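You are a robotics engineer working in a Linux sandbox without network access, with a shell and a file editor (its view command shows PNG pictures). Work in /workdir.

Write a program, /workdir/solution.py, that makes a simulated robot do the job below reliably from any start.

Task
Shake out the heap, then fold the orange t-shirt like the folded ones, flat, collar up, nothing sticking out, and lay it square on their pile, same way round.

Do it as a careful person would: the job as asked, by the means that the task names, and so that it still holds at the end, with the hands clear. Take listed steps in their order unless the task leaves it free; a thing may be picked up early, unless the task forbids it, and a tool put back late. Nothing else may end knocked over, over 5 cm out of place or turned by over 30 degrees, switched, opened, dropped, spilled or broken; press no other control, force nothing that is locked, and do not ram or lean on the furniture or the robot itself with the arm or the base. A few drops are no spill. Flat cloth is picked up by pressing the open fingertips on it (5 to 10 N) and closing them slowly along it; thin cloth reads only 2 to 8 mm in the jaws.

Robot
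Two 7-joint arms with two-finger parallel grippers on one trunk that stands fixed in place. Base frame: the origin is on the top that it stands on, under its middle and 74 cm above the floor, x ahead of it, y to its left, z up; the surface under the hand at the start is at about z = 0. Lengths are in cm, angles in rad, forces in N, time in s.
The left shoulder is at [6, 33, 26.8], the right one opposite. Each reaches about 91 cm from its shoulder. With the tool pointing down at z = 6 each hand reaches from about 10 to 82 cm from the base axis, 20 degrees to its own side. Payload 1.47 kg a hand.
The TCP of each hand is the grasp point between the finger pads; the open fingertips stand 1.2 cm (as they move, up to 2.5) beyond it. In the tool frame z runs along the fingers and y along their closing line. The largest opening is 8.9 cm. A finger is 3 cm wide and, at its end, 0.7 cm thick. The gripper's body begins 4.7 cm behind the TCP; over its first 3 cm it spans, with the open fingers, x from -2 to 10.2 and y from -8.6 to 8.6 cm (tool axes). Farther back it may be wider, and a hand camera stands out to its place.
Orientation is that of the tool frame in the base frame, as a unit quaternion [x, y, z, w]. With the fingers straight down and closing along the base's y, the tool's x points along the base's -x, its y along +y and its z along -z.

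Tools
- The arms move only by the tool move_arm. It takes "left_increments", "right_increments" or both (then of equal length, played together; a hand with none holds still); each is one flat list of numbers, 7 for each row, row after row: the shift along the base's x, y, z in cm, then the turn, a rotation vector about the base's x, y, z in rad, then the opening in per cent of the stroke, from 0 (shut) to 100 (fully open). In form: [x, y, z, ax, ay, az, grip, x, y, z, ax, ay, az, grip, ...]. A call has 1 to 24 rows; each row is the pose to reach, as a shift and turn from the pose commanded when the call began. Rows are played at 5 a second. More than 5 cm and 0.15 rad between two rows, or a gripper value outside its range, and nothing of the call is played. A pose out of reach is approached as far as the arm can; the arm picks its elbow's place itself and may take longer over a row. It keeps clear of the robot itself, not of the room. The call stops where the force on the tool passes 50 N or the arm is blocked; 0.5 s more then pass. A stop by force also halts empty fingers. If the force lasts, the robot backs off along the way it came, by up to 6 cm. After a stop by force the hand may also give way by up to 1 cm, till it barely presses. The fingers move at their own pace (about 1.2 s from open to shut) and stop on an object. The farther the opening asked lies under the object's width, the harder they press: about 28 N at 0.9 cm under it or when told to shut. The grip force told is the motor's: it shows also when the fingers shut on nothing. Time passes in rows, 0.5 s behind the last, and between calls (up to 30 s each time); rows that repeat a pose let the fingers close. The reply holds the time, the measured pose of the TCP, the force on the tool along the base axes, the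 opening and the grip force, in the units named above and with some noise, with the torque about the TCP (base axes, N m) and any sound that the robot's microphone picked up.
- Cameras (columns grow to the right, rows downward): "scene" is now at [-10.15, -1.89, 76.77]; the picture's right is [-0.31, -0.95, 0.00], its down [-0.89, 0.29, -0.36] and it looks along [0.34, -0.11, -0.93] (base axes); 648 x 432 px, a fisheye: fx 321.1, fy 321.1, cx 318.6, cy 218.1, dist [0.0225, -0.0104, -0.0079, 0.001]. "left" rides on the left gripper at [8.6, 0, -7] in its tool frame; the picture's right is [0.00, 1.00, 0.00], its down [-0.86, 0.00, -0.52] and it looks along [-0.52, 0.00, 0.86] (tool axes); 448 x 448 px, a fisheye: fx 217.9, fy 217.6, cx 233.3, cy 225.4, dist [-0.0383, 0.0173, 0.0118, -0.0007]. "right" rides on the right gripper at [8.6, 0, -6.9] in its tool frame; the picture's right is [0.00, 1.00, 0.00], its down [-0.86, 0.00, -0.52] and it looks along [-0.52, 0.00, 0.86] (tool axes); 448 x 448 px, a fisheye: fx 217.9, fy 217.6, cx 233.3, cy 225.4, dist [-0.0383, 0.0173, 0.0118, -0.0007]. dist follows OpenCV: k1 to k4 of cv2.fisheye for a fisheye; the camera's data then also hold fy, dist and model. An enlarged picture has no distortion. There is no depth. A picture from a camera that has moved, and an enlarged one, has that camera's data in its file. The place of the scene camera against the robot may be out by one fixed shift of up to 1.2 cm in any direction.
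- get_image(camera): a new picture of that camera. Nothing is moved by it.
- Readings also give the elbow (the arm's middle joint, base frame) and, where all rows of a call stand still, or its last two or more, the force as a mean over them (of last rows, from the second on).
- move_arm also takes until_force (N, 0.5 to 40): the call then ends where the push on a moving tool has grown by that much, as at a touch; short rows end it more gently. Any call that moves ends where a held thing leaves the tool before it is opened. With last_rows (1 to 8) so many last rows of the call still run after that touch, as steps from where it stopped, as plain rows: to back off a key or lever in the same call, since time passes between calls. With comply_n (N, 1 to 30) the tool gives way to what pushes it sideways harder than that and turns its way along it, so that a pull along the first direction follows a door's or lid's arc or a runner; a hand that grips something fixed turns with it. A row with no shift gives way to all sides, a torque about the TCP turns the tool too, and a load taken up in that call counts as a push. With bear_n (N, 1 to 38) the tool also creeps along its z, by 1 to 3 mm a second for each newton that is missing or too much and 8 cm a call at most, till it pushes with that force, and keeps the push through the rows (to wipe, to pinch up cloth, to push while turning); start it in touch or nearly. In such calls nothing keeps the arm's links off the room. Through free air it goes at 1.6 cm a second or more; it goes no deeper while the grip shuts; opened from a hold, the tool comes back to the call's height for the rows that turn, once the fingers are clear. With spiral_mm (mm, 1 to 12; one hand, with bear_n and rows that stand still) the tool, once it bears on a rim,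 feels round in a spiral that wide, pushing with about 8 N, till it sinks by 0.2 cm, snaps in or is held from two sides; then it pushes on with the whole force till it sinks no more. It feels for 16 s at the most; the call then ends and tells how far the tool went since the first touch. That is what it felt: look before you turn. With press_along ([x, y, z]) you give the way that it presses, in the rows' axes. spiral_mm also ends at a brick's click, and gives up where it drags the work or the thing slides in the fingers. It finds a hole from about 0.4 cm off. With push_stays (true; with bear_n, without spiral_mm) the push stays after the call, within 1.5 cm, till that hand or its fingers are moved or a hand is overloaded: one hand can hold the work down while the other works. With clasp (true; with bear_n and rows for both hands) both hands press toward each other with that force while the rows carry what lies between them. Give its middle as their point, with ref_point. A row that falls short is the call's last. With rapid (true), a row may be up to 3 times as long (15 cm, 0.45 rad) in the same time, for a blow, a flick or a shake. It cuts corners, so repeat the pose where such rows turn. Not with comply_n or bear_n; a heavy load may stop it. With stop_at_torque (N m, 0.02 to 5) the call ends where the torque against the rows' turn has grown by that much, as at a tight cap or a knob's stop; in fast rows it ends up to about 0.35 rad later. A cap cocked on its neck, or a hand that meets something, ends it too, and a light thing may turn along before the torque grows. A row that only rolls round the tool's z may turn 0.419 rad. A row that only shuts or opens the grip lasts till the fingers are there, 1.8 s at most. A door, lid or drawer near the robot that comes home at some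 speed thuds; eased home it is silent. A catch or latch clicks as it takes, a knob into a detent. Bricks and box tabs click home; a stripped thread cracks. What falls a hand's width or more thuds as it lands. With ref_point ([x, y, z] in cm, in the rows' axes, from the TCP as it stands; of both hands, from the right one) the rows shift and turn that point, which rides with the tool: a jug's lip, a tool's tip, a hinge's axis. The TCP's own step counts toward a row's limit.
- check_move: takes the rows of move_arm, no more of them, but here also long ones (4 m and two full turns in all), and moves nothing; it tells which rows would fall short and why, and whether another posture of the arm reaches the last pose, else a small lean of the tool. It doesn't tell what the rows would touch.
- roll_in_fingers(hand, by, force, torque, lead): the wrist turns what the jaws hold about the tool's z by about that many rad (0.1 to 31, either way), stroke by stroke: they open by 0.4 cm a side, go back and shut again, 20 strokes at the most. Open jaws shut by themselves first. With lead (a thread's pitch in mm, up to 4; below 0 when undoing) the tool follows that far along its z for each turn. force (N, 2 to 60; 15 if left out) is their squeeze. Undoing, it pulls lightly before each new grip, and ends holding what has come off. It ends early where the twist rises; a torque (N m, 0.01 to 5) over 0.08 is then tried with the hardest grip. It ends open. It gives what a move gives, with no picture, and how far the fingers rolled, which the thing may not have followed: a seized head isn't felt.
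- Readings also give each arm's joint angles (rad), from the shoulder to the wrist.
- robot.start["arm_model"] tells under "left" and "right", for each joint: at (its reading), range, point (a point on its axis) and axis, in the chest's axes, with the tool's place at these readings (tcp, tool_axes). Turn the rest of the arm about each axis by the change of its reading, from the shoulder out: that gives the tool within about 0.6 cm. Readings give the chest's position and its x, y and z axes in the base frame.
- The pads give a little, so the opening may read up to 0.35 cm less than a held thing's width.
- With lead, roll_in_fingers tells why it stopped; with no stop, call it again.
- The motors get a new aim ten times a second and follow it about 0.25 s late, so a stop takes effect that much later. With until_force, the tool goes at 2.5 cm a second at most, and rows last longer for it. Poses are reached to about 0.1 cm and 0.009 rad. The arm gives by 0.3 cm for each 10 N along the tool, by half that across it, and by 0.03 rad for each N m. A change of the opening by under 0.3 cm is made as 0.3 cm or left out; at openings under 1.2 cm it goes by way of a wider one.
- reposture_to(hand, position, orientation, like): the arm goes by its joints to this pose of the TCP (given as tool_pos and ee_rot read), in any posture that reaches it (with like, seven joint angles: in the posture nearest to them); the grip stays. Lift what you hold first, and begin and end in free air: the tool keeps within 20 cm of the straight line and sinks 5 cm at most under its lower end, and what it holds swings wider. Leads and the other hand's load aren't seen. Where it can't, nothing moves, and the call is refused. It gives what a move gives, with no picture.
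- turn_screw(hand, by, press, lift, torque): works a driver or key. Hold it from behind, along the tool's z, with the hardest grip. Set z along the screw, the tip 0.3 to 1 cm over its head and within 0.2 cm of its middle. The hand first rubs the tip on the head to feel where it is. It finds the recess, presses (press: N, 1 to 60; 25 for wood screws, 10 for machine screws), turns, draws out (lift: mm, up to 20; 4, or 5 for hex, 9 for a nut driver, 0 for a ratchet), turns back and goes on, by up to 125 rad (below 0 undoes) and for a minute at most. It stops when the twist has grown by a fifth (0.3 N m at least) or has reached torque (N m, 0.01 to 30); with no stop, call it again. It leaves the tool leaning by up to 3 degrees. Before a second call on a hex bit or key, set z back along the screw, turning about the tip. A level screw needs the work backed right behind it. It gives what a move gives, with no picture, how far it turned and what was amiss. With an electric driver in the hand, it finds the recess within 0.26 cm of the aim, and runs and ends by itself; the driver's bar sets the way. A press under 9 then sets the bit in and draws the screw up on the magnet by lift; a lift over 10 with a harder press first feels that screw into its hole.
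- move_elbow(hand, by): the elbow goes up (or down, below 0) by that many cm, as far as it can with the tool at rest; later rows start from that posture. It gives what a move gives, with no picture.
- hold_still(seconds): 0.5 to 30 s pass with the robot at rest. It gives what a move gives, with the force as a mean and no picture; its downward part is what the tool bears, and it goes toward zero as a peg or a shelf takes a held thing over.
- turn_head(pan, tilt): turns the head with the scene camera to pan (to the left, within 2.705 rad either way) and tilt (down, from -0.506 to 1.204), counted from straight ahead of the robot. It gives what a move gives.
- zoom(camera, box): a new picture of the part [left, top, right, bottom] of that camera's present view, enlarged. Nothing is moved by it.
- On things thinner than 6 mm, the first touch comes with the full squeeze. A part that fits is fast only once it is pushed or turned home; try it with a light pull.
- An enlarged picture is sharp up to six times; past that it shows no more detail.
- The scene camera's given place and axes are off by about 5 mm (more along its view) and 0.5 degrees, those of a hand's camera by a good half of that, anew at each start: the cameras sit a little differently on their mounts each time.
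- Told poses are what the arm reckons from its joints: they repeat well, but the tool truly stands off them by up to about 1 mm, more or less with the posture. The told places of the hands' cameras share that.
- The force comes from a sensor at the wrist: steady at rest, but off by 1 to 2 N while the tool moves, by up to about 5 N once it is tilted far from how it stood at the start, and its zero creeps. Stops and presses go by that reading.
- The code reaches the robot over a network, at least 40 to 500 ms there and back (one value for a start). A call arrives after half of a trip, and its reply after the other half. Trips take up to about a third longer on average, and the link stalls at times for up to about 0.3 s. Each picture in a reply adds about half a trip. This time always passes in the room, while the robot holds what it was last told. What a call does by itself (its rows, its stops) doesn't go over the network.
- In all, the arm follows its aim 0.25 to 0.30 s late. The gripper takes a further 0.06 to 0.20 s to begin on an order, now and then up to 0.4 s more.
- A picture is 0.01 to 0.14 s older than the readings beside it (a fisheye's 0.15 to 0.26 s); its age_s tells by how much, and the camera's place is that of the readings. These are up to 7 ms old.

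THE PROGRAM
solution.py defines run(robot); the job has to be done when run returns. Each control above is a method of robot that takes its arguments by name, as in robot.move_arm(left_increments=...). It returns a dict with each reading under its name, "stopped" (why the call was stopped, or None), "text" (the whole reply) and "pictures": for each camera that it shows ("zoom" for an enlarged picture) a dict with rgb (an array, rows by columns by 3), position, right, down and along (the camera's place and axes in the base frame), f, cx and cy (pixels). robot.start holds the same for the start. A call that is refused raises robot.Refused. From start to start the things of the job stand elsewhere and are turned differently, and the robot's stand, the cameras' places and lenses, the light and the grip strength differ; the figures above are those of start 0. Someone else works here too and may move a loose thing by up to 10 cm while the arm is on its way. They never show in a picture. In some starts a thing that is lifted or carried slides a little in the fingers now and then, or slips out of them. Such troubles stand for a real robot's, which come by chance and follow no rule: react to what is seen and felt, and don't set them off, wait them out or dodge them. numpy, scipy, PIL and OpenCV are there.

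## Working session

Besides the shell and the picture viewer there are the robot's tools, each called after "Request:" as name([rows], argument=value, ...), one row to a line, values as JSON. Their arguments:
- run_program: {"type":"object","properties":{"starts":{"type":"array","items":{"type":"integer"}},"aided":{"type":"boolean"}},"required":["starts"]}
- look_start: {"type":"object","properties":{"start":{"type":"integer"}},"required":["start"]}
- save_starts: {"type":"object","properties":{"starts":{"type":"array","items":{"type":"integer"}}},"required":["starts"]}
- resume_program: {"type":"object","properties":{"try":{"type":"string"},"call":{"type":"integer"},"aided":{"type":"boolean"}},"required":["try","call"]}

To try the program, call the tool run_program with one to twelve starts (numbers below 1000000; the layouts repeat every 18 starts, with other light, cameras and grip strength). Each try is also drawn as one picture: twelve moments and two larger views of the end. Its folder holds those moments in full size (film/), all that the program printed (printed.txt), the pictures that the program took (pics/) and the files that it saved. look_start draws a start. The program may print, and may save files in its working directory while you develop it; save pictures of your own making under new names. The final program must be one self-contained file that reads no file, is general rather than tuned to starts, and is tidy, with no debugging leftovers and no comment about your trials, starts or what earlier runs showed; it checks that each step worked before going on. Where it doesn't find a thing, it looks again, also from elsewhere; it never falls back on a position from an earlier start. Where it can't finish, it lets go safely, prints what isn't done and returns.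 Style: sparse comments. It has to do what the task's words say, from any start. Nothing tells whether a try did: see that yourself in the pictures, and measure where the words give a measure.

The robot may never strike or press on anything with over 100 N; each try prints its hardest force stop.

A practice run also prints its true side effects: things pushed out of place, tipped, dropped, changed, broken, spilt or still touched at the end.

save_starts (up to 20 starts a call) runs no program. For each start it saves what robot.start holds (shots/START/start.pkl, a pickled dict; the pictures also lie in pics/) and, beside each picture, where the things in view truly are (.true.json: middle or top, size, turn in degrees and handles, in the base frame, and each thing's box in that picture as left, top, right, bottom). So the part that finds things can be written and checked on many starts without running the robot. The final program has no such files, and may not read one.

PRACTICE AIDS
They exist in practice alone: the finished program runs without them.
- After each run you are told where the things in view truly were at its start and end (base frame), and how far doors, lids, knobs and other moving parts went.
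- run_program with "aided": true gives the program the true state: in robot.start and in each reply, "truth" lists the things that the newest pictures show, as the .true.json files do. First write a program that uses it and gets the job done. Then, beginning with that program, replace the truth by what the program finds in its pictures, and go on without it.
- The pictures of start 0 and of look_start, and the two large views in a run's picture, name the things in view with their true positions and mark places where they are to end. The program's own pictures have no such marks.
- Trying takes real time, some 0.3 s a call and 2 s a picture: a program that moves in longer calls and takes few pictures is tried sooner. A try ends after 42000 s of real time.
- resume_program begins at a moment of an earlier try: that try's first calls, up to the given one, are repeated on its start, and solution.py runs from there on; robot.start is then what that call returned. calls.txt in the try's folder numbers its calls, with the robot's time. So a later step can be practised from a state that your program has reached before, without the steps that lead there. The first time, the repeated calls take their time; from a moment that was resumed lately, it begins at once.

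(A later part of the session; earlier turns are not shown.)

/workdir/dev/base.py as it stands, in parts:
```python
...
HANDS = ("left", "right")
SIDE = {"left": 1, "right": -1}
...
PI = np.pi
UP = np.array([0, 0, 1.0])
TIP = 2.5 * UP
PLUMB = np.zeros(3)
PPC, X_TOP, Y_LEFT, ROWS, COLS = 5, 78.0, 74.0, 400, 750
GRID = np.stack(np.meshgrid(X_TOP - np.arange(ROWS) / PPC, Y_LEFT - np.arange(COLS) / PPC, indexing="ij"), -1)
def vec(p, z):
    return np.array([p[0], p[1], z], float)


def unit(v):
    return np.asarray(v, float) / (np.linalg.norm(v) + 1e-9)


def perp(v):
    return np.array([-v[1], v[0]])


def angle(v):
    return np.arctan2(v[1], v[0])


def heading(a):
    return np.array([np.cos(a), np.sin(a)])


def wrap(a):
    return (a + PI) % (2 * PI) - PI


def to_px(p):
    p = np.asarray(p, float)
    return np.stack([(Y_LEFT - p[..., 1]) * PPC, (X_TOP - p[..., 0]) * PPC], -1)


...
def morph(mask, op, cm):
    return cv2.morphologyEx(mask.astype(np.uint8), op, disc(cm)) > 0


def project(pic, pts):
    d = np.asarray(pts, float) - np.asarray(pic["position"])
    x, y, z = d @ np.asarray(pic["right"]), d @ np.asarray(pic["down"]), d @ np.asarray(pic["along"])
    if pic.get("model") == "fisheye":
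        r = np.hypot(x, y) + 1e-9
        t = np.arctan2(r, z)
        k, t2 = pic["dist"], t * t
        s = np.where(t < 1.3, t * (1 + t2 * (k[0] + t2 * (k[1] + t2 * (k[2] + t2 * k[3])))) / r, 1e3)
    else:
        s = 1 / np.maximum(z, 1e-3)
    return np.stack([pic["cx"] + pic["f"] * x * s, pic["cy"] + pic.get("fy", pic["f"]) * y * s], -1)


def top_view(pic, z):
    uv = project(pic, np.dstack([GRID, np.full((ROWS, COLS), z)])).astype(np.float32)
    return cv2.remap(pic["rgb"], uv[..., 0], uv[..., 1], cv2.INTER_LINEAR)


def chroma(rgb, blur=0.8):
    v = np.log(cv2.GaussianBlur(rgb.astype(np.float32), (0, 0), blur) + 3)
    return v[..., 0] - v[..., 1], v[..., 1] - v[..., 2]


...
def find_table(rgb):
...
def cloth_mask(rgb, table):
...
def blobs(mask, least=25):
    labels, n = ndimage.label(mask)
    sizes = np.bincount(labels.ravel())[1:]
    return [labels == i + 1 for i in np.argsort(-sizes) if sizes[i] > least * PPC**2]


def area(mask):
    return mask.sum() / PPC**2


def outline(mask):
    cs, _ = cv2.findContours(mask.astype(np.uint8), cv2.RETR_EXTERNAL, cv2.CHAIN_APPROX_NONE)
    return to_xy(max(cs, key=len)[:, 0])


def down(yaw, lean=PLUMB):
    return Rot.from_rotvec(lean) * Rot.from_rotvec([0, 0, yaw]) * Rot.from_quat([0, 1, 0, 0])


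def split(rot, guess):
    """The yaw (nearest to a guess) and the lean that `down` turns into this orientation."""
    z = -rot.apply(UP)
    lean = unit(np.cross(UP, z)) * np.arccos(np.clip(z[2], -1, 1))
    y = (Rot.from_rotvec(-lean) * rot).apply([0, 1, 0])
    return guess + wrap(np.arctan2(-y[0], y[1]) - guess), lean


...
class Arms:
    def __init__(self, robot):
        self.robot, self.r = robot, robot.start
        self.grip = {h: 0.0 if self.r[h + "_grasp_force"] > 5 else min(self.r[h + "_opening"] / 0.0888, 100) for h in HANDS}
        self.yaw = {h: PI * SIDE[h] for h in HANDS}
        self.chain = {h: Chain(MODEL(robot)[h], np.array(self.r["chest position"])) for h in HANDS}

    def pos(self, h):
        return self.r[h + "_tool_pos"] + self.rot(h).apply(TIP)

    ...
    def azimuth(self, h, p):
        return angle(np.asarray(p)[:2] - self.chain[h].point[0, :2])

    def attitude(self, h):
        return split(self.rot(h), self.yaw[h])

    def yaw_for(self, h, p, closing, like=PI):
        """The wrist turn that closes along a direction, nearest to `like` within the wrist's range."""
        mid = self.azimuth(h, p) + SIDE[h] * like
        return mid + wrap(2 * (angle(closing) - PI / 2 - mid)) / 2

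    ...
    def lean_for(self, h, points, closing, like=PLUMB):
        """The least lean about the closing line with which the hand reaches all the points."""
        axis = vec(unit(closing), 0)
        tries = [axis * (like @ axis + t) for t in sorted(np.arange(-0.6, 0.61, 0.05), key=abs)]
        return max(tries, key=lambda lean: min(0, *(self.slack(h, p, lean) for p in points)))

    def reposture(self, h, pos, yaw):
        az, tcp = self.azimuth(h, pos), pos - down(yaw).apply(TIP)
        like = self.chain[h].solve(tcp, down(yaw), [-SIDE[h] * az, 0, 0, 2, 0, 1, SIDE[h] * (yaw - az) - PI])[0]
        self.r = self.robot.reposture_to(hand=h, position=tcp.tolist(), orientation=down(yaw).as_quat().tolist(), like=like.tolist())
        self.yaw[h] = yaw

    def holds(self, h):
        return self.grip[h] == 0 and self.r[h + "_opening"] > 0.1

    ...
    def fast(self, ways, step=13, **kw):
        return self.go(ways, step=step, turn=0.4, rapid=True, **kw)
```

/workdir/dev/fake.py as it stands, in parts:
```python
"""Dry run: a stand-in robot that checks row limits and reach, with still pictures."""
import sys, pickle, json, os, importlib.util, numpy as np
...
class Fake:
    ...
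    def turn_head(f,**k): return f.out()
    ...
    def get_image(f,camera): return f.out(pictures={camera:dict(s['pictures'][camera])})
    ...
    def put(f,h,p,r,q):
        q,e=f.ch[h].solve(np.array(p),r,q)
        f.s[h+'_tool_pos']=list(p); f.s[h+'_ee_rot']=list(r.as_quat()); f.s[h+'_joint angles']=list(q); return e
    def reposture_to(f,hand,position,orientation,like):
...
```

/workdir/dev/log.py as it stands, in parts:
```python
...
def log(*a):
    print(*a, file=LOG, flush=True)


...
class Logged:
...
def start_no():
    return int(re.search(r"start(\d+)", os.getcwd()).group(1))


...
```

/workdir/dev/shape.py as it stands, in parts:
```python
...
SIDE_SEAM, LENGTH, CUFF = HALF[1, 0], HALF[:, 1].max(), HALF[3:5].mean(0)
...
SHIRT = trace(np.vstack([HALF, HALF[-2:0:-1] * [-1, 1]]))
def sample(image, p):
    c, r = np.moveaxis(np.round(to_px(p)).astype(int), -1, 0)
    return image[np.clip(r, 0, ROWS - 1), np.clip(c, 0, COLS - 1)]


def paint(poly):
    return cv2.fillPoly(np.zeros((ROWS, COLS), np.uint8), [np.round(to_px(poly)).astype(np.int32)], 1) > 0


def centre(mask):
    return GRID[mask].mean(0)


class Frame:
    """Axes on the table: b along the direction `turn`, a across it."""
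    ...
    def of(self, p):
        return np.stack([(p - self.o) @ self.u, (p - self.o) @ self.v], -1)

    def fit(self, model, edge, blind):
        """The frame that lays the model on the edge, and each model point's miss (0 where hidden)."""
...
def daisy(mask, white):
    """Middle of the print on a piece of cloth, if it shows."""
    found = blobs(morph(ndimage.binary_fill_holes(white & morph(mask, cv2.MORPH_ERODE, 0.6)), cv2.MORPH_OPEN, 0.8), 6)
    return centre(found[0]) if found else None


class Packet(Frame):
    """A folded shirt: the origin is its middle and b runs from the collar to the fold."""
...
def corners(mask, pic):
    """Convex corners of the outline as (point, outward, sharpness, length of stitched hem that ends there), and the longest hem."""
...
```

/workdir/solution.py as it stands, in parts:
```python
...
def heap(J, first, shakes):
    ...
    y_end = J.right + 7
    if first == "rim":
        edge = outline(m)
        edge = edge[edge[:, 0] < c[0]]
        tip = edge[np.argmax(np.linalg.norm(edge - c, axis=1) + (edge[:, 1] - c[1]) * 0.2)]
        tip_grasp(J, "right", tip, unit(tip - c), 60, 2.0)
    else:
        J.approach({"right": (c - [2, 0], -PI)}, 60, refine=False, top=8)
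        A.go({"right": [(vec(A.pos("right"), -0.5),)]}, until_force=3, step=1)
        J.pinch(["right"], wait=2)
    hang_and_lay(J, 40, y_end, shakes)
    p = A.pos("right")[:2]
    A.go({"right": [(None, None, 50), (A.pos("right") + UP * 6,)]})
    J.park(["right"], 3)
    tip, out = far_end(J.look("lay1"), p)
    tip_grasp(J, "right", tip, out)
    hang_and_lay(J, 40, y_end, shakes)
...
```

View /workdir/pics/m.png

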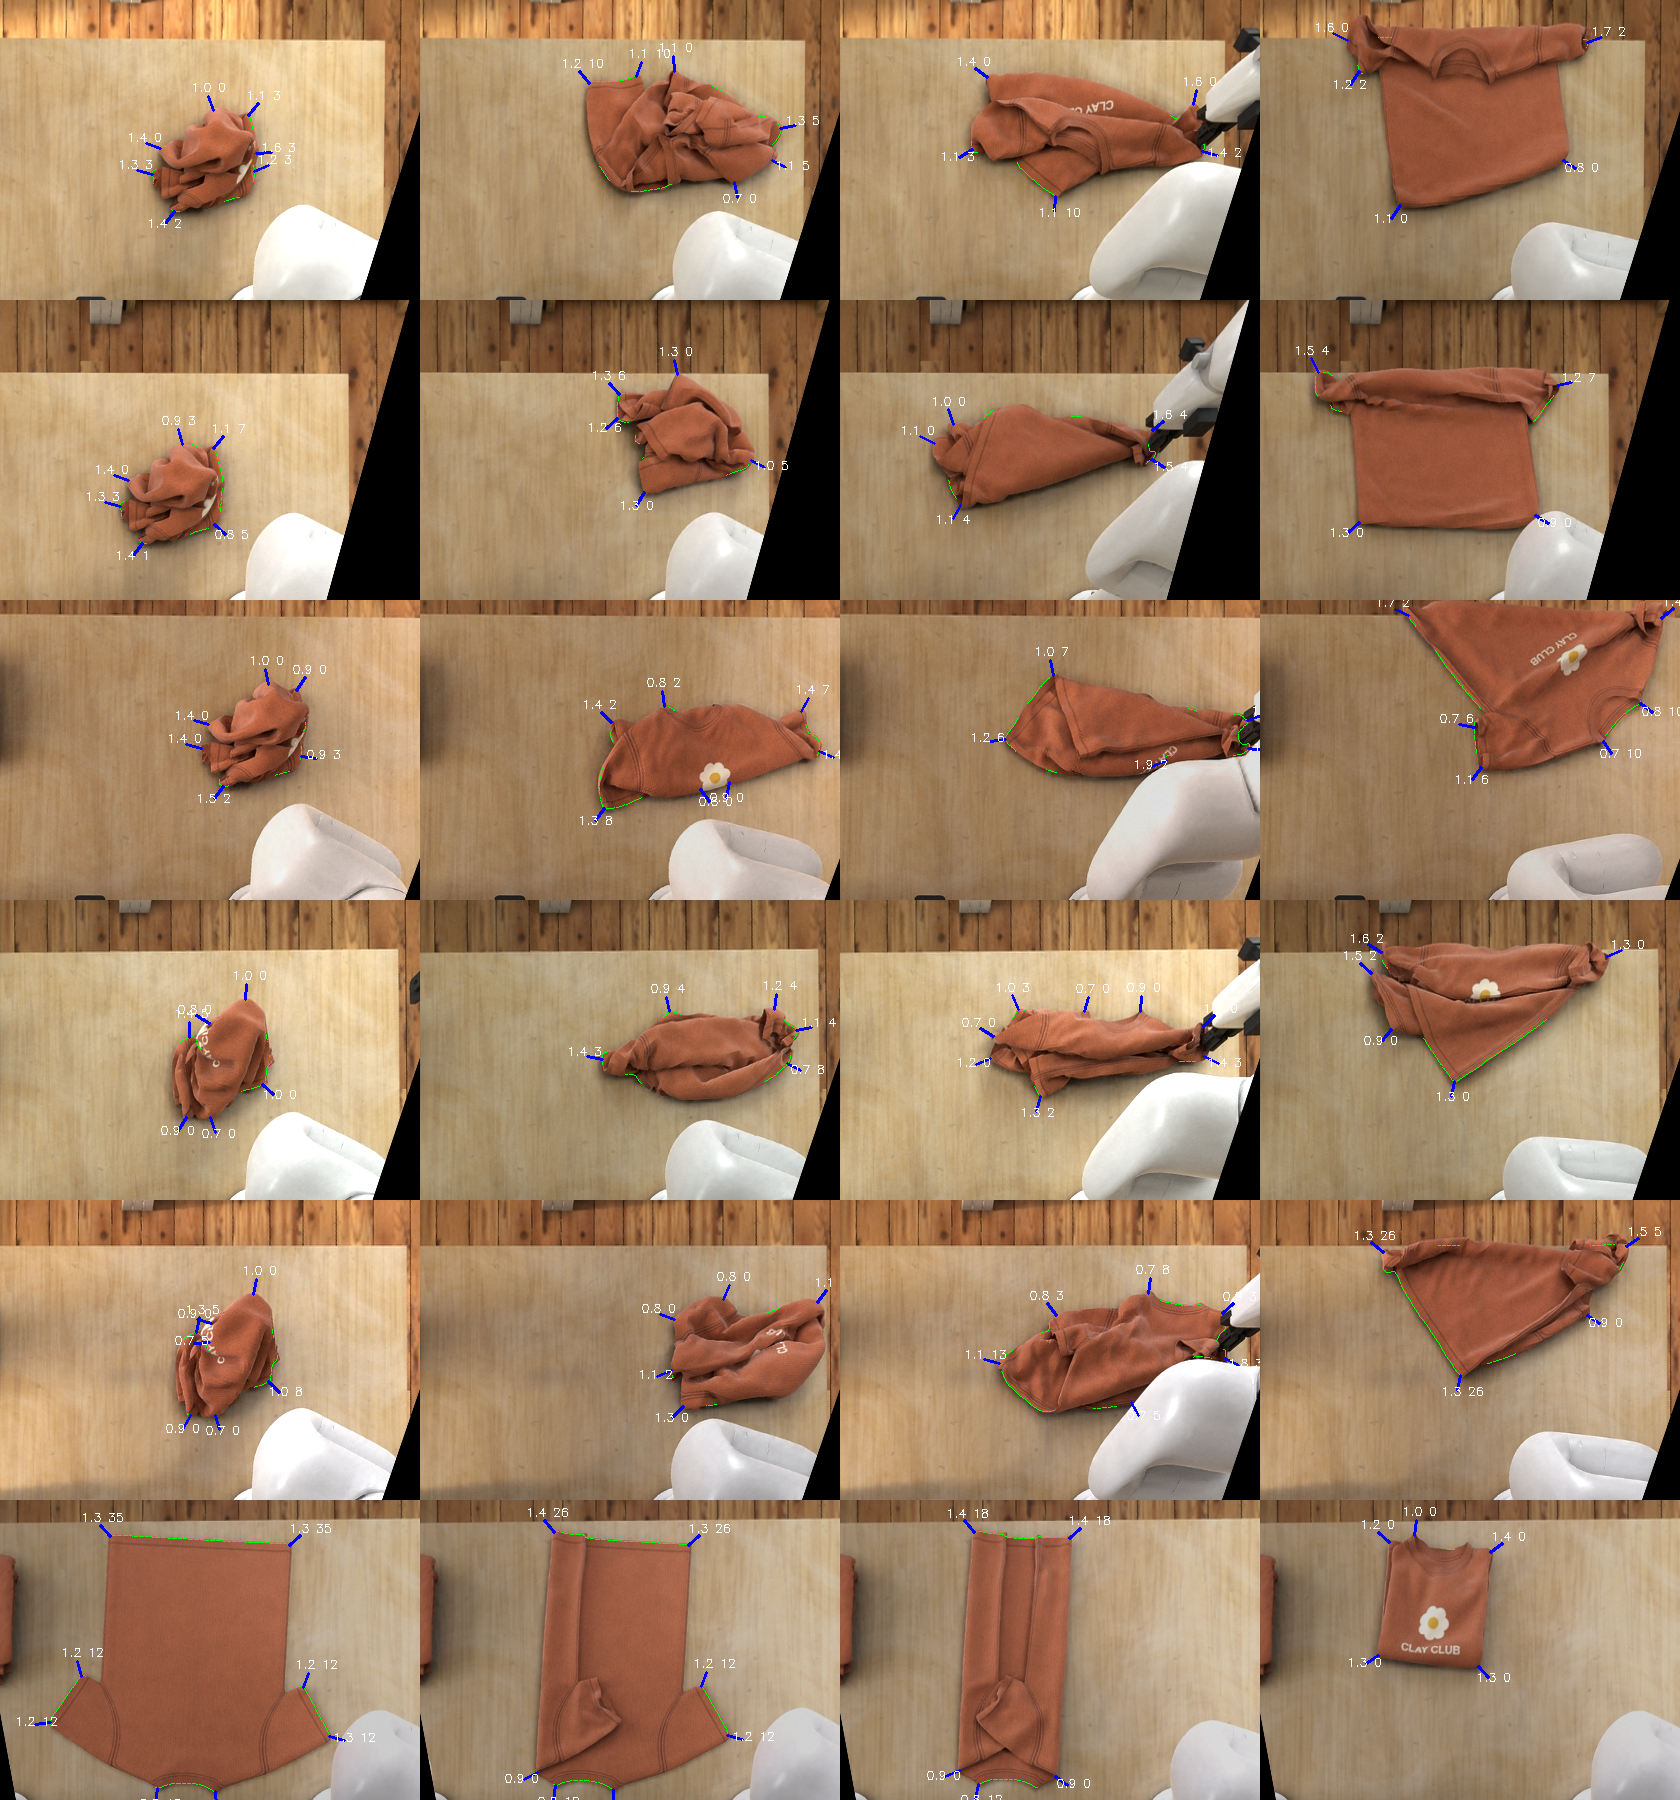

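```bash
cd /workdir; cat > dev/work.py <<'E'


class Retry(Exception):
    """A step went wrong: let go, look again and carry on from what is seen."""


class Job:
    def __init__(self, robot):
        self.robot, self.arms = robot, Arms(robot)
        self.shift = np.zeros(2)
        self.frame, self.folded, self.held, self.trust = None, (), [], False

    # Seeing

    def zoom(self, points):
        uv = project(self.scene, np.c_[points - self.shift, np.zeros(len(points))])
        box = [*np.maximum(uv.min(0), 0), *np.minimum(uv.max(0), self.scene["rgb"].shape[1::-1])]
        pic = self.robot.zoom(camera="scene", box=[int(v) for v in box])["pictures"]["zoom"]
        return {**pic, "position": pic["position"] + vec(self.shift, 0)}

    def overview(self):
        return self.zoom(np.array([(5, 35), (5, -45), (self.far + 2, self.left - 8), (self.far + 2, self.right), (30, self.right), (25, self.left - 8)]))

    def hand_picture(self, h):
        pic = self.robot.get_image(camera=h)["pictures"][h]
        v, u = np.mgrid[:pic["rgb"].shape[0], :pic["rgb"].shape[1]]
        du, dv = (u - pic["cx"]) / pic["f"], (v - pic["cy"]) / pic["f"]
        clear = (dv < 0.05 + np.clip(np.abs(du) - 0.45, 0, 0.25)) & (np.hypot(du, dv) < 0.98)
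        return {**pic, "rgb": pic["rgb"] * clear[..., None]}

    def cloth_in(self, pic, z, margin=0.5):
        rgb = top_view(pic, z)
        ground = np.asarray(pic["position"])[:2] + (GRID - np.asarray(pic["position"])[:2]) * pic["position"][2] / (pic["position"][2] - z)
        seen = morph(rgb.max(2) > 8, cv2.MORPH_ERODE, 0.4) & (sample(self.inset, ground) > margin)
        return *cloth_mask(rgb, seen), seen

    def set_table(self):
        self.inset, self.far, self.left, self.right = find_table(top_view({**self.scene, "position": self.scene["position"] + vec(self.shift, 0)}, 0))

    def begin(self):
        for h in HANDS:
            self.arms.reposture(h, *self.park_pose(h))
        self.robot.turn_head(pan=0, tilt=1.1)
        self.scene = self.robot.get_image(camera="scene")["pictures"]["scene"]
        self.set_table()
        self.find_pile()

    def over_pile(self, p):
        self.arms.fast({"left": [(vec(p - [8.6, 0], 28), PI, None, PLUMB)]}, hold=2)
        return self.hand_picture("left")

    def pile_blob(self, pic, z, p):
        cloth, white, _ = self.cloth_in(pic, z)
        mask = min(blobs(cloth), key=lambda m: np.linalg.norm(centre(m) - p))
        return mask, daisy(mask, white)

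    def find_pile(self):
        """Measures the pile with the left hand's camera and sets the scene camera right by its print."""
        view = self.overview()
        cloth, white, _ = self.cloth_in(view, 3)
        boxy = lambda m: area(m) / np.prod(cv2.minAreaRect(outline(m).astype(np.float32))[1])
        p = centre(max((m for m in blobs(cloth, 200) if daisy(m, white) is not None), key=boxy))
        pics = [self.over_pile(p + [0, dy]) for dy in (-6, 6)]
        gap = [self.pile_blob(pics[0], z, p)[1] - self.pile_blob(pics[1], z, p)[1] for z in (2, 6)]
        self.height = 2 + 4 * gap[0][1] / (gap[0][1] - gap[1][1])
        spot = self.pile_blob(pics[0], self.height, p)[1]
        self.pile = Packet(np.logical_and(*(self.pile_blob(pic, self.height - 1, p)[0] for pic in pics)), lambda o: spot - o)
        error = spot - self.pile_blob(view, self.height, p)[1]
        self.shift = self.shift + error
        self.set_table()
        self.pile_mask = self.pile_blob({**view, "position": view["position"] + vec(error, 0)}, 0.4, p)[0]
        self.park(["left"], 0)
        log("pile", self.pile.o, np.degrees(self.pile.turn) + 90, self.pile.size, self.height, "shift", self.shift, "table", self.far, self.left, self.right)  #dev

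    def look(self):
        self.cloth, self.white, seen = self.cloth_in(pic := self.overview(), 0.4)
        if self.cloth[self.pile_mask].mean() < 0.88:
            self.find_pile()
            return self.look()
        by_pile = morph(self.pile_mask, cv2.MORPH_DILATE, 1.5)
        self.blind = morph(~seen | by_pile | morph(self.white & ~self.cloth, cv2.MORPH_OPEN, 2), cv2.MORPH_DILATE, 0.8)
        found = blobs(morph(self.cloth & ~by_pile, cv2.MORPH_OPEN, 0.6))
        self.mask = found[0] if found else None
        dev_look(self, pic)  #dev

    def register(self, points):
        """Where the hands' cameras see the cloth round their points, against the last look."""
        n, m = 14 * PPC, 4 * PPC
        edge = cv2.GaussianBlur(morph(self.cloth, cv2.MORPH_GRADIENT, 1).astype(np.float32), (0, 0), PPC) + 0.1
        shifts = (m - np.stack(np.mgrid[:2 * m + 1, :2 * m + 1], -1)) / PPC
        scores = {}
        for h, p in points.items():
            mask, _, seen = self.cloth_in(self.hand_picture(h), 0.4, 1.0)
            w = np.exp(-((GRID - p) ** 2).sum(-1) / 72) * edge * ~self.blind
            c, r = np.round(to_px(p)).astype(int) + n + m
            cut = lambda a, k: np.pad(a.astype(np.float32), n + m)[r - k:r + k + 1, c - k:c + k + 1]
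            agree = cv2.matchTemplate(cut((2.0 * mask - 1) * seen, n + m), cut((2.0 * self.cloth - 1) * w, n), cv2.TM_CCORR)
            scores[h] = agree / (cv2.matchTemplate(cut(seen, n + m), cut(w, n), cv2.TM_CCORR) + 1e-3)
        best = lambda score, near, pull: shifts.reshape(-1, 2)[np.argmax(score - pull * ((shifts - near) ** 2).sum(-1))]
        both = np.mean(list(scores.values()), 0)
        common = best(both, 0, 0.012)
        log("register", common, round(float(both.max()), 2), {h: (best(s, common, 0.04), round(float(s.max()), 2)) for h, s in scores.items()})  #dev
        if not self.trust and (both.max() < 0.7 or np.linalg.norm(common) > 2.6):
            self.trust = True
            raise Retry("the shirt is not where it was seen")
        self.trust = False
        return {h: best(score, common, 0.04) for h, score in scores.items()}

    # Hands

    def park_pose(self, h):
        return np.array([29, 46 * SIDE[h], 28.0]), PI * SIDE[h]

    def park(self, hands=HANDS, lift=6):
        A = self.arms
        ways = {}
        for h in hands:
            p, (yaw, lean) = A.pos(h), A.attitude(h)
            ways[h] = [(p + Rot.from_rotvec(lean).apply(UP * lift),)] * (lift > 0) + [(*self.park_pose(h), 50, PLUMB)]
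        A.fast(ways)
        for h in hands:
            if abs(A.r[h + "_joint angles"][2]) > 0.7 or np.linalg.norm(A.pos(h) - self.park_pose(h)[0]) > 2:
                A.reposture(h, *self.park_pose(h))

    def move(self, ways, **kw):
        """A move with cloth in the hands."""
        A = self.arms
        if not A.go(ways, **kw) and "until_force" not in kw:
            raise Retry("a move was cut short")
        if not all(A.holds(h) for h in ways):
            raise Retry("the cloth slipped out")

    def pinch(self, grasps, grip, z=0.0):
        """grasps: hand -> (point, yaw, lean). Takes the cloth there and gives the fingertips' places."""
        A = self.arms
        if not A.fast({h: [(vec(p, z + 12), yaw, grip, lean)] for h, (p, yaw, lean) in grasps.items()}, hold=1):
            raise Retry("a hand did not get there")
        d = self.register({h: g[0] for h, g in grasps.items()})
        if not A.go({h: [(vec(p + d[h], z + touch_height(grip, lean) + 0.4),)] for h, (p, _, lean) in grasps.items()}, step=3):
            raise Retry("a hand did not get down")
        A.go({h: [(None,)] * 3 + [(None, None, 0)] for h in grasps}, bear_n=7)
        if not all(A.holds(h) for h in grasps):
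            raise Retry("the fingers missed the cloth")
        return {h: A.pos(h) for h in grasps}

    def grasp(self, h, p, closing, like=PI, also=(), lean=PLUMB):
        A = self.arms
        return p, A.yaw_for(h, p, closing, like), A.lean_for(h, [vec(q, z) for q in (p, *also) for z in (0, 12)], closing, lean)

    def let_go(self, sweep, grip=50):
        """Opens the hands and wipes each held edge flat along its sweep."""
        A = self.arms
        A.go({h: [(None, None, grip), (A.pos(h) + vec(d, 0),), (A.pos(h) + vec(d, 3),)] for h, d in sweep.items()}, step=2.1)
        self.park(list(sweep), 4)

    def share(self, p, q):
        """Which hand takes which point, so that the arms keep apart, and how well."""
        def room(points):
            l, r = (np.linspace(self.arms.chain[h].point[0, :2], points[h], 12) for h in HANDS)
            stretch = max(np.linalg.norm(line[-1] - line[0]) for line in (l, r))
            return np.linalg.norm(l[:, None] - r, axis=-1).min() - 3 * max(stretch - 74, 0)
        points = max(({"left": p, "right": q}, {"left": q, "right": p}), key=room)
        return points, room(points)

    # Folding

    def turn_over(self, at, reach, way, z, apex, pull=0.0):
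        A = self.arms
        ways = {h: [] for h in at}
        if pull > 0:
            at = {h: p - vec(way * pull, 0) for h, p in at.items()}
            ways = {h: [(p + UP,)] for h, p in at.items()}
        for t in np.linspace(0, 1, 7)[1:]:
            s = 0.3 * (1 - np.cos(PI * t)) + 0.4 * t
            for h, p in at.items():
                ways[h].append((p + vec(way * 2 * reach[h] * s, z * t + apex * reach[h] * np.sin(PI * t)),))
        self.move(ways, step=3 + max(reach.values()) / 20, hold=1)
        dev_snap(self, list(at)[:1])  #dev
        self.let_go({h: way * 4 for h in at})

    def fold_side(self, f, s):
        half, grip = self.pile.size[0] / 2 - 0.3, 50
        gap = grip * STROKE
        a = np.arange(15, CUFF[0] + 1, 0.2)
        p = f.at(s * a, CUFF[1])
        cuff = min(a[sample(self.mask | self.blind, p)].max(initial=17), CUFF[0])
        b = next((b for b in np.arange(4, 12) if sample(self.inset, f.at(s * (SIDE_SEAM + 2), b)) > 2.2), 12)
        inner = np.array([(cuff - 2.5, CUFF[1]), (SIDE_SEAM - 2.5, b)])
        way = -s * f.u
        points, _ = self.share(*f.at(s * (inner[:, 0] + gap / 2), inner[:, 1]))
        reach = {h: s * f.of(p)[0] - gap / 2 - half for h, p in points.items()}
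        pull = np.clip(-f.at(0, 25)[1] - 2, 0, 6) if way[1] < 0 and not self.folded else 0
        at = self.pinch({h: self.grasp(h, p, way, also=[p - way * pull, p + way * 2 * reach[h]]) for h, p in points.items()}, grip)
        self.frame = Frame(f.o - way * (gap / 2 + pull), f.turn)
        self.turn_over(at, reach, way, 0.8, 0.7, pull)

    def fold_half(self, f):
        grip = P.get("half_grip", 65)
        gap = grip * STROKE
        b = next((b for b in np.arange(LENGTH - 5.1, 38, -0.5) if sample(self.inset, f.at(np.array([-8, 8]), b + gap + 0.8)).min() > 0.5), 38)
        reach = b - 24.5
        points, _ = self.share(*f.at(np.array([-8, 8]), b + gap / 2))
        at = self.pinch({h: self.grasp(h, p, f.v, 1.6 * PI) for h, p in points.items()}, grip)
        self.frame = Frame(f.at(0, gap / 2), f.turn)
        self.turn_over(at, dict.fromkeys(at, reach), -f.v, 1.6, 0.8)

    def swing_round(self, k):
        """Tows the folded shirt by its fold until it lies the same way round as the pile, handy for both arms."""
        A, h, grip, radius = self.arms, "right", 60, P.get("radius", 15)
        turn = wrap(self.pile.turn - k.turn - 0.7) + 0.7
        p = k.at(0, k.size[1] / 2 - P.get("tow_depth", 2.5) + grip * STROKE / 2)
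        start = p - k.v * radius
        goal = np.array([min(self.far - 7, 52) - radius, -7])
        first = start + k.v * np.clip((goal - start) @ k.v, 2, 30)
        goal = goal if abs(turn) > 1 else first + np.clip(goal - first, -4, 4)
        path = [(first + (goal - first) * t + heading(k.turn + turn * t) * radius, turn * t) for t in np.linspace(0, 1, 2 + int(abs(turn) / 0.125))]
        _, yaw, lean = grasp = self.grasp(h, p, k.v, PI + turn / 2)
        at = self.pinch({h: grasp}, grip)[h]
        self.move({h: [(at + vec(q - p, P.get("tow_lift", 0.6)), yaw + t) for q, t in path]}, step=3.5, turn=0.14, hold=1)
        dev_snap(self, [h])  #dev
        self.let_go({h: heading(k.turn + turn) * 3})

    def stack(self, k):
        """Hangs the folded shirt from the corners of its open end and lays it on the pile, fold first."""
        A, pile, grip, depth = self.arms, self.pile, 60, P.get("depth", 3.0)
        across, drop = k.size[0] / 2 - 2.4, k.size[1] - depth
        points = {h: k.at(-SIDE[h] * across, depth - k.size[1] / 2 - grip * STROKE / 2) for h in HANDS}
        grasps = {h: (p, A.yaw_for(h, p, k.v, {"left": 1.6, "right": 0.7}[h] * PI), vec(k.v * 0.3 * (h == "right"), 0)) for h, p in points.items()}
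        at = self.pinch(grasps, grip)
        dev_snap(self, ["left"])  #dev
        across = np.linalg.norm((at["left"] - at["right"])[:2]) / 2
        turn = wrap(pile.turn - k.turn)

        def pose(h, f, b, z, tilt):
            _, yaw, lean = grasps[h]
            t = turn * (f is pile)
            yaw, lean = split(Rot.from_rotvec(vec(f.u * tilt, 0)) * Rot.from_rotvec(UP * t) * down(yaw, lean), yaw + t)
            return vec(f.at(-SIDE[h] * across, b), z + 0.45 * (h == "right")), yaw, None, lean

        b0, top = k.of((at["left"] + at["right"])[:2] / 2)[1], self.height + drop
        self.move({h: [pose(h, k, b0 + 3, 8, 0), pose(h, k, b0 + 14, drop, 0.4), pose(h, k, b0 + 17, top + 5, 0.6)] for h in HANDS}, step=4.2)
        dev_zoom(self, k.o, 15)  #dev
        end = depth - k.size[1] / 2 + P.get("end", 0)
        start = end + drop + P.get("over", 2.5)
        self.move({h: [pose(h, pile, start, top + 3, 1.0)] for h in HANDS}, step=3.5, hold=2)
        dev_zoom(self, pile.o, 15)  #dev
        steps = [(start - 4, top - 2, 0.9), (end + 6, self.height + 7, 0.45), (end + 2, self.height + 3, 0.3), (end, self.height + P.get("z_end", 1.8), 0.25)]
        self.move({h: [pose(h, pile, *step) for step in steps] for h in HANDS}, step=3, hold=1)
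        dev_snap(self, HANDS)  #dev
        self.let_go({h: -pile.v * P.get("sweep", 3.5) for h in HANDS})

    # Shaking out

    def shake(self, hands, times):
        A = self.arms
        self.move({h: [(A.pos(h) + UP * z,) for z in (6, -5, -5, 6) * times + (0,)] for h in hands}, step=13, rapid=True, hold=1)

    def hanging(self, x, top):
        """How far the cloth hangs down in the plane at x, and whether its print faces the robot."""
        y = np.mean([self.arms.pos(h)[1] for h in HANDS if self.arms.holds(h)])
        pic = self.zoom(np.array([(x - 5, y + 25), (x - 5, y - 25), (x + 45, y)]))
        cloth, _, seen = self.cloth_in(pic, 0)
        found = blobs(cloth & ~morph(self.pile_mask, cv2.MORPH_DILATE, 2), 8)
        cx, _, cz = pic["position"]
        nearest = GRID[found[0]][:, 0].min() if found else self.far
        drop = top - cz * (1 - (x - cx) / (nearest - cx))
        ys, zs = np.meshgrid(np.arange(-9, 9, 0.2) + y, top - np.arange(22, 40, 0.2))
        uv = project(pic, np.dstack([np.full_like(ys, x), ys, zs])).astype(np.float32)
        red = chroma(cv2.remap(pic["rgb"], uv[..., 0], uv[..., 1], cv2.INTER_LINEAR))[0]
        pale = (red < np.median(red) - 0.3).mean()
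        log("hanging", round(drop, 1), "pale", round(pale, 3))  #dev
        return float(np.clip(drop, 18, top - 3)), pale > 0.025

    def shake_one(self, tip, out):
        """Hangs the shirt from one hand and draws it out along the table."""
        A = self.arms
        h, grip = min(HANDS, key=lambda h: abs(np.linalg.norm(tip - A.chain[h].point[0, :2]) - 40)), 60
        at = self.pinch({h: self.grasp(h, tip - out * 1.6, out)}, grip)[h]
        x, y, top = 38, self.pile.o[1] - 26 if h == "right" else -34, 62
        y, way = (min(y, 10), -1) if h == "right" else (y, 1)
        az = A.azimuth(h, (x, y))
        lean = vec(-perp(heading(az)) * 0.9, 0)
        self.move({h: [(at + UP * 14,), ((x, y, top), az + SIDE[h] * PI, None, lean)]}, step=9, turn=0.3, rapid=True)
        self.shake([h], 2)
        drop, _ = self.hanging(x, A.pos(h)[2])
        run = min(drop + 8, 52 if h == "right" else self.pile.o[1] - 16 - y)
        steps = [(0, drop + 2, 0.7), (8, drop - 3, 0.6), (run, 2, 0)]
        self.move({h: [((x, y + way * s, z), None, None, lean * k) for s, z, k in steps]}, step=7, turn=0.3, rapid=True)
        self.held = [A.pos(h)[:2]]
        self.let_go({h: np.array([0, way * 3])})

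    def shake_two(self, ends, hem):
        """Stretches the shirt between two of its corners, shakes it and lays it out across the table."""
        A, grip, x, top = self.arms, 55, 34, 55
        points, _ = self.share(*(tip for tip, _ in ends))
        out = {h: next(o for tip, o in ends if tip is p) for h, p in points.items()}
        line = points["left"] - points["right"]
        turn = wrap(PI / 2 - angle(line))
        grasps = {h: self.grasp(h, p - out[h] * (0.4 if hem else 1.2), out[h], PI - SIDE[h] * turn / 2) for h, p in points.items()}
        at = self.pinch(grasps, grip)
        span = np.linalg.norm(at["left"] - at["right"]) / 2 - 1
        y = min(-3, self.pile.o[1] - self.pile.size[0] / 2 - 30)

        def pose(h, x, z):
            tilt = np.clip((x - 24) / 27, -0.4, 0.6 * min(z / 30, 1) + 0.1)
            return (x, y + SIDE[h] * span, z), grasps[h][1] + turn, None, (0, -tilt, 0)

        self.move({h: [(at[h] + UP * 10,), pose(h, x, top)] for h in HANDS}, step=9, turn=0.3, rapid=True)
        self.move({h: [(A.pos(h) + [0, SIDE[h] * (31 - span), 0],)] for h in HANDS}, step=1.3, until_force=2.5)
        span = (A.pos("left") - A.pos("right"))[1] / 2 - 0.3
        self.move({h: [pose(h, x, top + z) for z in (6, -5, -5, 6) * 2 + (0,)] for h in HANDS}, step=13, turn=0.3, rapid=True, hold=2)
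        drop, faces = self.hanging(x, top)
        log("span", 2 * span, "hem", hem)  #dev
        hem = hem and drop > LENGTH - 7
        way = -1 if hem and P.get("toward", faces) else 1
        drop = LENGTH - 2.8 if hem else drop
        start, end = (self.far + 1, max(self.far - 50, 11)) if way < 0 else (12, min(self.far + 2, 63) if hem else min(self.far - 5, 22 + drop))
        if way > 0 and hem:
            start = min(start + 3, end - drop)
        steps = [(start - way * 0, drop + 4), (start + way * 5, drop - 2.5), (end - way * 4, 4.5), (end, 1.2)]
        self.move({h: [pose(h, *step) for step in steps] for h in HANDS}, step=5.5, turn=0.3, rapid=True)
        self.held = [A.pos(h)[:2] for h in HANDS]
        self.let_go({h: Rot.from_rotvec(UP * turn).apply(vec(out[h], 0))[:2] * 3 for h in HANDS})

    def shake_out(self):
        edge = outline(self.mask)
        found, _, _ = corners(self.mask, self.zoom(np.array([edge.min(0) - 2, edge.max(0) + 2, edge[edge[:, 0].argmin()]])))
        found = [c for c in found if sample(self.inset, c[0]) > 1]
        fresh = lambda p: all(np.linalg.norm(p - q) > 12 for q in self.held)
        pairs = []
        for i, (p, po, ps, ph) in enumerate(found):
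            for q, qo, qs, qh in found[:i]:
                d = np.linalg.norm(p - q)
                if d < 24 or self.share(p, q)[1] < 17:
                    continue
                along = unit(q - p)
                hem = 26 < d < 39 and min(ph, qh) > 0.72 * d and abs(ph - qh) < 0.01
                score = min(d, 45) + 24 * (fresh(p) + fresh(q)) + 10 * (ps + qs) + 12 * ((ph > 14) + (qh > 14)) + 100 * hem
                side = perp(along) * np.sign(perp(along) @ (p - centre(self.mask)))
                pairs.append((score, hem, [(p + along * 2, side), (q - along * 2, side)] if hem else [(p, po), (q, qo)]))
        dev_pairs(self, found, pairs)  #dev
        self.frame, self.folded = None, ()
        if pairs and area(self.mask) > 450:
            _, hem, ends = max(pairs, key=lambda pair: pair[0])
            self.shake_two(ends, hem)
        else:
            c = centre(self.mask)
            tip, out, _, _ = max(found, key=lambda k: np.linalg.norm(k[0] - c) + 3 * k[2] + 10 * fresh(k[0]) + 0.3 * min(k[3], 15) - 0.3 * (k[0] - c)[0])
            self.shake_one(tip, out)

    # What to do next

    def match(self, folded):
        """The shirt's frame if it lies flat with these sides folded in."""
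        half = self.pile.size[0] / 2 - 0.3
        model = np.c_[np.clip(SHIRT[:, 0], -half if -1 in folded else -99, half if 1 in folded else 99), SHIRT[:, 1]]
        firm = (np.abs(model[:, 0]) < SIDE_SEAM - 3) | (model[:, 1] < 25)
        mid = Frame((0, 0), 0).of(centre(paint(Frame((10, 0), 0).at(*model.T))) - (10, 0))
        turns = [self.frame.turn] if folded else np.arange(8) * PI / 4
        starts = [Frame(centre(self.mask) - Frame((0, 0), t).at(*mid), t) for t in turns] + [self.frame] * bool(folded)
        edge = outline(self.mask)
        f, miss = min((f.fit(model, edge, self.blind) for f in starts), key=lambda fit: np.minimum(fit[1], 3).mean())
        shape = paint(f.at(*model.T))
        over = area(self.mask & ~morph(shape, cv2.MORPH_DILATE, 1.5))
        short = area(shape & ~self.mask & ~self.blind)
        log("match", folded, f.o, round(f.turn, 2), "miss", round((miss[firm] > 1.5).mean(), 2), round(miss[firm].mean(), 2), "over", over, "short", short)  #dev
        if (miss[firm] > 1.5).mean() < 0.1 and over < 40 and short < 260 and (daisy(self.mask, self.white) is None or P.get("toward")):
            return f

    def packet(self):
        spot = daisy(self.mask, self.white)
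        if spot is None and P.get("toward"):  #dev
            spot = centre(self.mask) + [5, 0]  #dev
        if spot is not None:
            k = Packet(self.mask, lambda o: spot - o)
            log("packet", k.o, round(k.turn, 2), k.size, round(k.bulge, 1), round(k.dent, 1), k.of(spot))  #dev
            if np.abs(k.size - self.pile.size).max() < 3.5 and k.bulge < 3 and k.dent < 3:
                return k

    def step(self):
        """Does the next step for the shirt as it lies now."""
        if len(self.folded) == 2 and (k := self.packet()):
            near = k.at(0, -k.size[1] / 2)
            if abs(wrap(self.pile.turn - k.turn)) > 0.45 or not (22 < near[0] < 46 and -16 < near[1] < 8):
                return self.swing_round(k)
            self.stack(k)
            return True
        for folded in (self.folded, self.folded[:-1]):
            if f := self.match(folded):
                if len(folded) == 2:
                    return self.fold_half(f)
                s = -folded[0] if folded else 1 if f.u[1] > 0 else -1
                self.frame, self.folded = f, folded
                try:
                    return self.fold_side(f, s)
                finally:
                    self.folded = (*folded, s)
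            if not folded:
                break
        self.shake_out()

    def recover(self):
        A = self.arms
        for h in HANDS:
            if A.holds(h) and A.pos(h)[2] > 8:
                p = A.pos(h)
                A.go({h: [((np.clip(p[0], 30, self.far - 15), np.clip(p[1], -35, self.pile.o[1] - 28), p[2]),), (None, None, None, PLUMB)]})
                A.go({h: [(vec(A.pos(h) + [0, -8, 0], 6),)]})
        A.go({h: [(None, None, 50)] for h in HANDS})
        self.park()
E
cat >> dev/log.py <<'E'


P = {}
COUNT = [0]


def dev_look(J, pic):
    COUNT[0] += 1
    cv2.imwrite(f"look{COUNT[0]:02d}.png", top_view(pic, 0.4)[20:400, 60:680, ::-1])
    log("look", COUNT[0], J.mask is not None and round(area(J.mask)), J.robot.truth and {k: v for k, v in J.robot.truth[0].items() if k in ("own_corners", "neck", "lies_open", "top_z")})


def dev_snap(J, hands):
    for h in hands:
        J.robot.get_image(camera=h)


def dev_zoom(J, p, z):
    u, v = project(J.scene, vec(p, z)).astype(int)
    J.robot.zoom(camera="scene", box=[max(int(u) - 90, 0), max(int(v) - 90, 0), int(u) + 90, int(v) + 90])


def dev_pairs(J, found, pairs):
    im = cv2.imread(f"look{COUNT[0]:02d}.png")
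    px = lambda p: (to_px(p) - [60, 20]).astype(int)
    for p, o, sh, hm in found:
        cv2.line(im, px(p), px(p + o * 3), (255, 0, 0), 2)
        cv2.putText(im, f"{sh:.1f} {hm:.0f}", px(p + o * 4) - [15, 0], 0, 0.4, (255, 255, 255), 1)
    if pairs:
        for p, _ in max(pairs, key=lambda k: k[0])[2]:
            cv2.circle(im, px(p), 6, (0, 255, 0), 2)
    cv2.imwrite(f"look{COUNT[0]:02d}.png", im)
E
sed -i 's/^PLUMB = np.zeros(3)/PLUMB = np.zeros(3)\nSTROKE = 0.0888/; s/_opening"\] \/ 0.0888/_opening"] \/ STROKE/' dev/base.py
cat > dev/dry.py <<'E'


def run(robot):
    global touch_height
    J = Job(Logged(robot))
    k = start_no()
    try:
        J.begin()
        J.look()
        f = J.match(())
        th = touch_height
        touch_height = lambda g, l: th(g, l) + 3
        A = J.arms
        A.holds = lambda h: A.grip[h] == 0
        J.register = lambda pts: {h: np.zeros(2) for h in pts}
        go = A.go

        def safe(ways, **kw):
            kw.pop("bear_n", None)
            if "until_force" in kw:
                return True
            return go(ways, **kw)
        A.go = safe
        play = A.play
        A.play = lambda rows, **kw: play({h: [(vec(p, max(p[2], 3)), *r) for p, *r in seq] for h, seq in rows.items()}, **kw)
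        globals()["dev_snap"] = globals()["dev_zoom"] = lambda *a: None

        def attempt(fn, *a):
            log("==", fn.__name__)
            try:
                fn(*a)
            except Retry as e:
                log("RETRY", e)
                A.go({h: [(None, None, 50)] for h in HANDS})
                J.park()

        def packet(o, t):
            p = Packet.__new__(Packet)
            Frame.__init__(p, o, t)
            p.size = np.array([20.8, 24.2])
            return p

        def folds(f):
            J.mask = paint(f.at(*SHIRT.T))
            s = 1 if f.u[1] > 0 else -1
            J.folded = ()
            attempt(J.fold_side, f, s)
            J.folded = (s,)
            J.mask = paint(J.frame.at(*SHIRT.T))
            attempt(J.fold_side, J.frame, -s)
            attempt(J.fold_half, J.frame)
            attempt(J.swing_round, packet(J.frame.at(0, 12), J.frame.turn))
            attempt(J.stack, packet(np.array([min(J.far - 7, 52) - 9.5, -7]), J.pile.turn))

        if k % 36 < 18 and f:
            folds(f)
        else:
            J.hanging = lambda x, top: (47.0, False)
            J.mask = paint(Frame((60, -5), PI).at(*SHIRT.T))
            y = min(-3, J.pile.o[1] - 40.7)
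            if k % 18 not in (1, 4, 6, 10):
                attempt(J.shake_one, np.array([33, -14.0]), unit([-0.3, 1]))
                attempt(J.shake_two, [(np.array([38, 5.0]), np.array([0, 1.0])), (np.array([38, -42.0]), np.array([0, -1.0]))], False)
                attempt(J.shake_two, [(np.array([20, y + 16]), np.array([-1.0, 0])), (np.array([20, y - 16]), np.array([-1.0, 0]))], True)
                P["toward"] = True
                attempt(J.shake_two, [(np.array([18, y + 16]), np.array([-1.0, 0])), (np.array([50, y + 16]), np.array([-1.0, 0]))], True)
                folds(Frame((max(J.far - 50, 11) - 2.8, y), 0))
    except Exception:
        import traceback
        log(traceback.format_exc())
E
cat dev/base.py dev/log.py dev/shape.py dev/work.py dev/dry.py > solution.py; for k in 13 20; do python3 dev/fake.py $k; cut -c1-220 /tmp/dry_start$k/log.txt | grep -v "^#.*j3=[-0-9.]* $" | head -50; done
```

```text
Traceback (most recent call last):
  File "/workdir/solution.py", line 875, in run
    J.begin()
    ~~~~~~~^^
  File "/workdir/solution.py", line 503, in begin
    self.find_pile()
    ~~~~~~~~~~~~~~^^
  File "/workdir/solution.py", line 519, in find_pile
    p = centre(max((m for m in blobs(cloth, 200) if daisy(m, white) is not None), key=boxy))
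               ~~~^^^^^^^^^^^^^^^^^^^^^^^^^^^^^^^^^^^^^^^^^^^^^^^^^^^^^^^^^^^^^^^^^^^^^^^^^
ValueError: max() iterable argument is empty

Traceback (most recent call last):
  File "/workdir/solution.py", line 875, in run
    J.begin()
    ~~~~~~~^^
  File "/workdir/solution.py", line 503, in begin
    self.find_pile()
    ~~~~~~~~~~~~~~^^
  File "/workdir/solution.py", line 519, in find_pile
    p = centre(max((m for m in blobs(cloth, 200) if daisy(m, white) is not None), key=boxy))
               ~~~^^^^^^^^^^^^^^^^^^^^^^^^^^^^^^^^^^^^^^^^^^^^^^^^^^^^^^^^^^^^^^^^^^^^^^^^^
ValueError: max() iterable argument is empty
```

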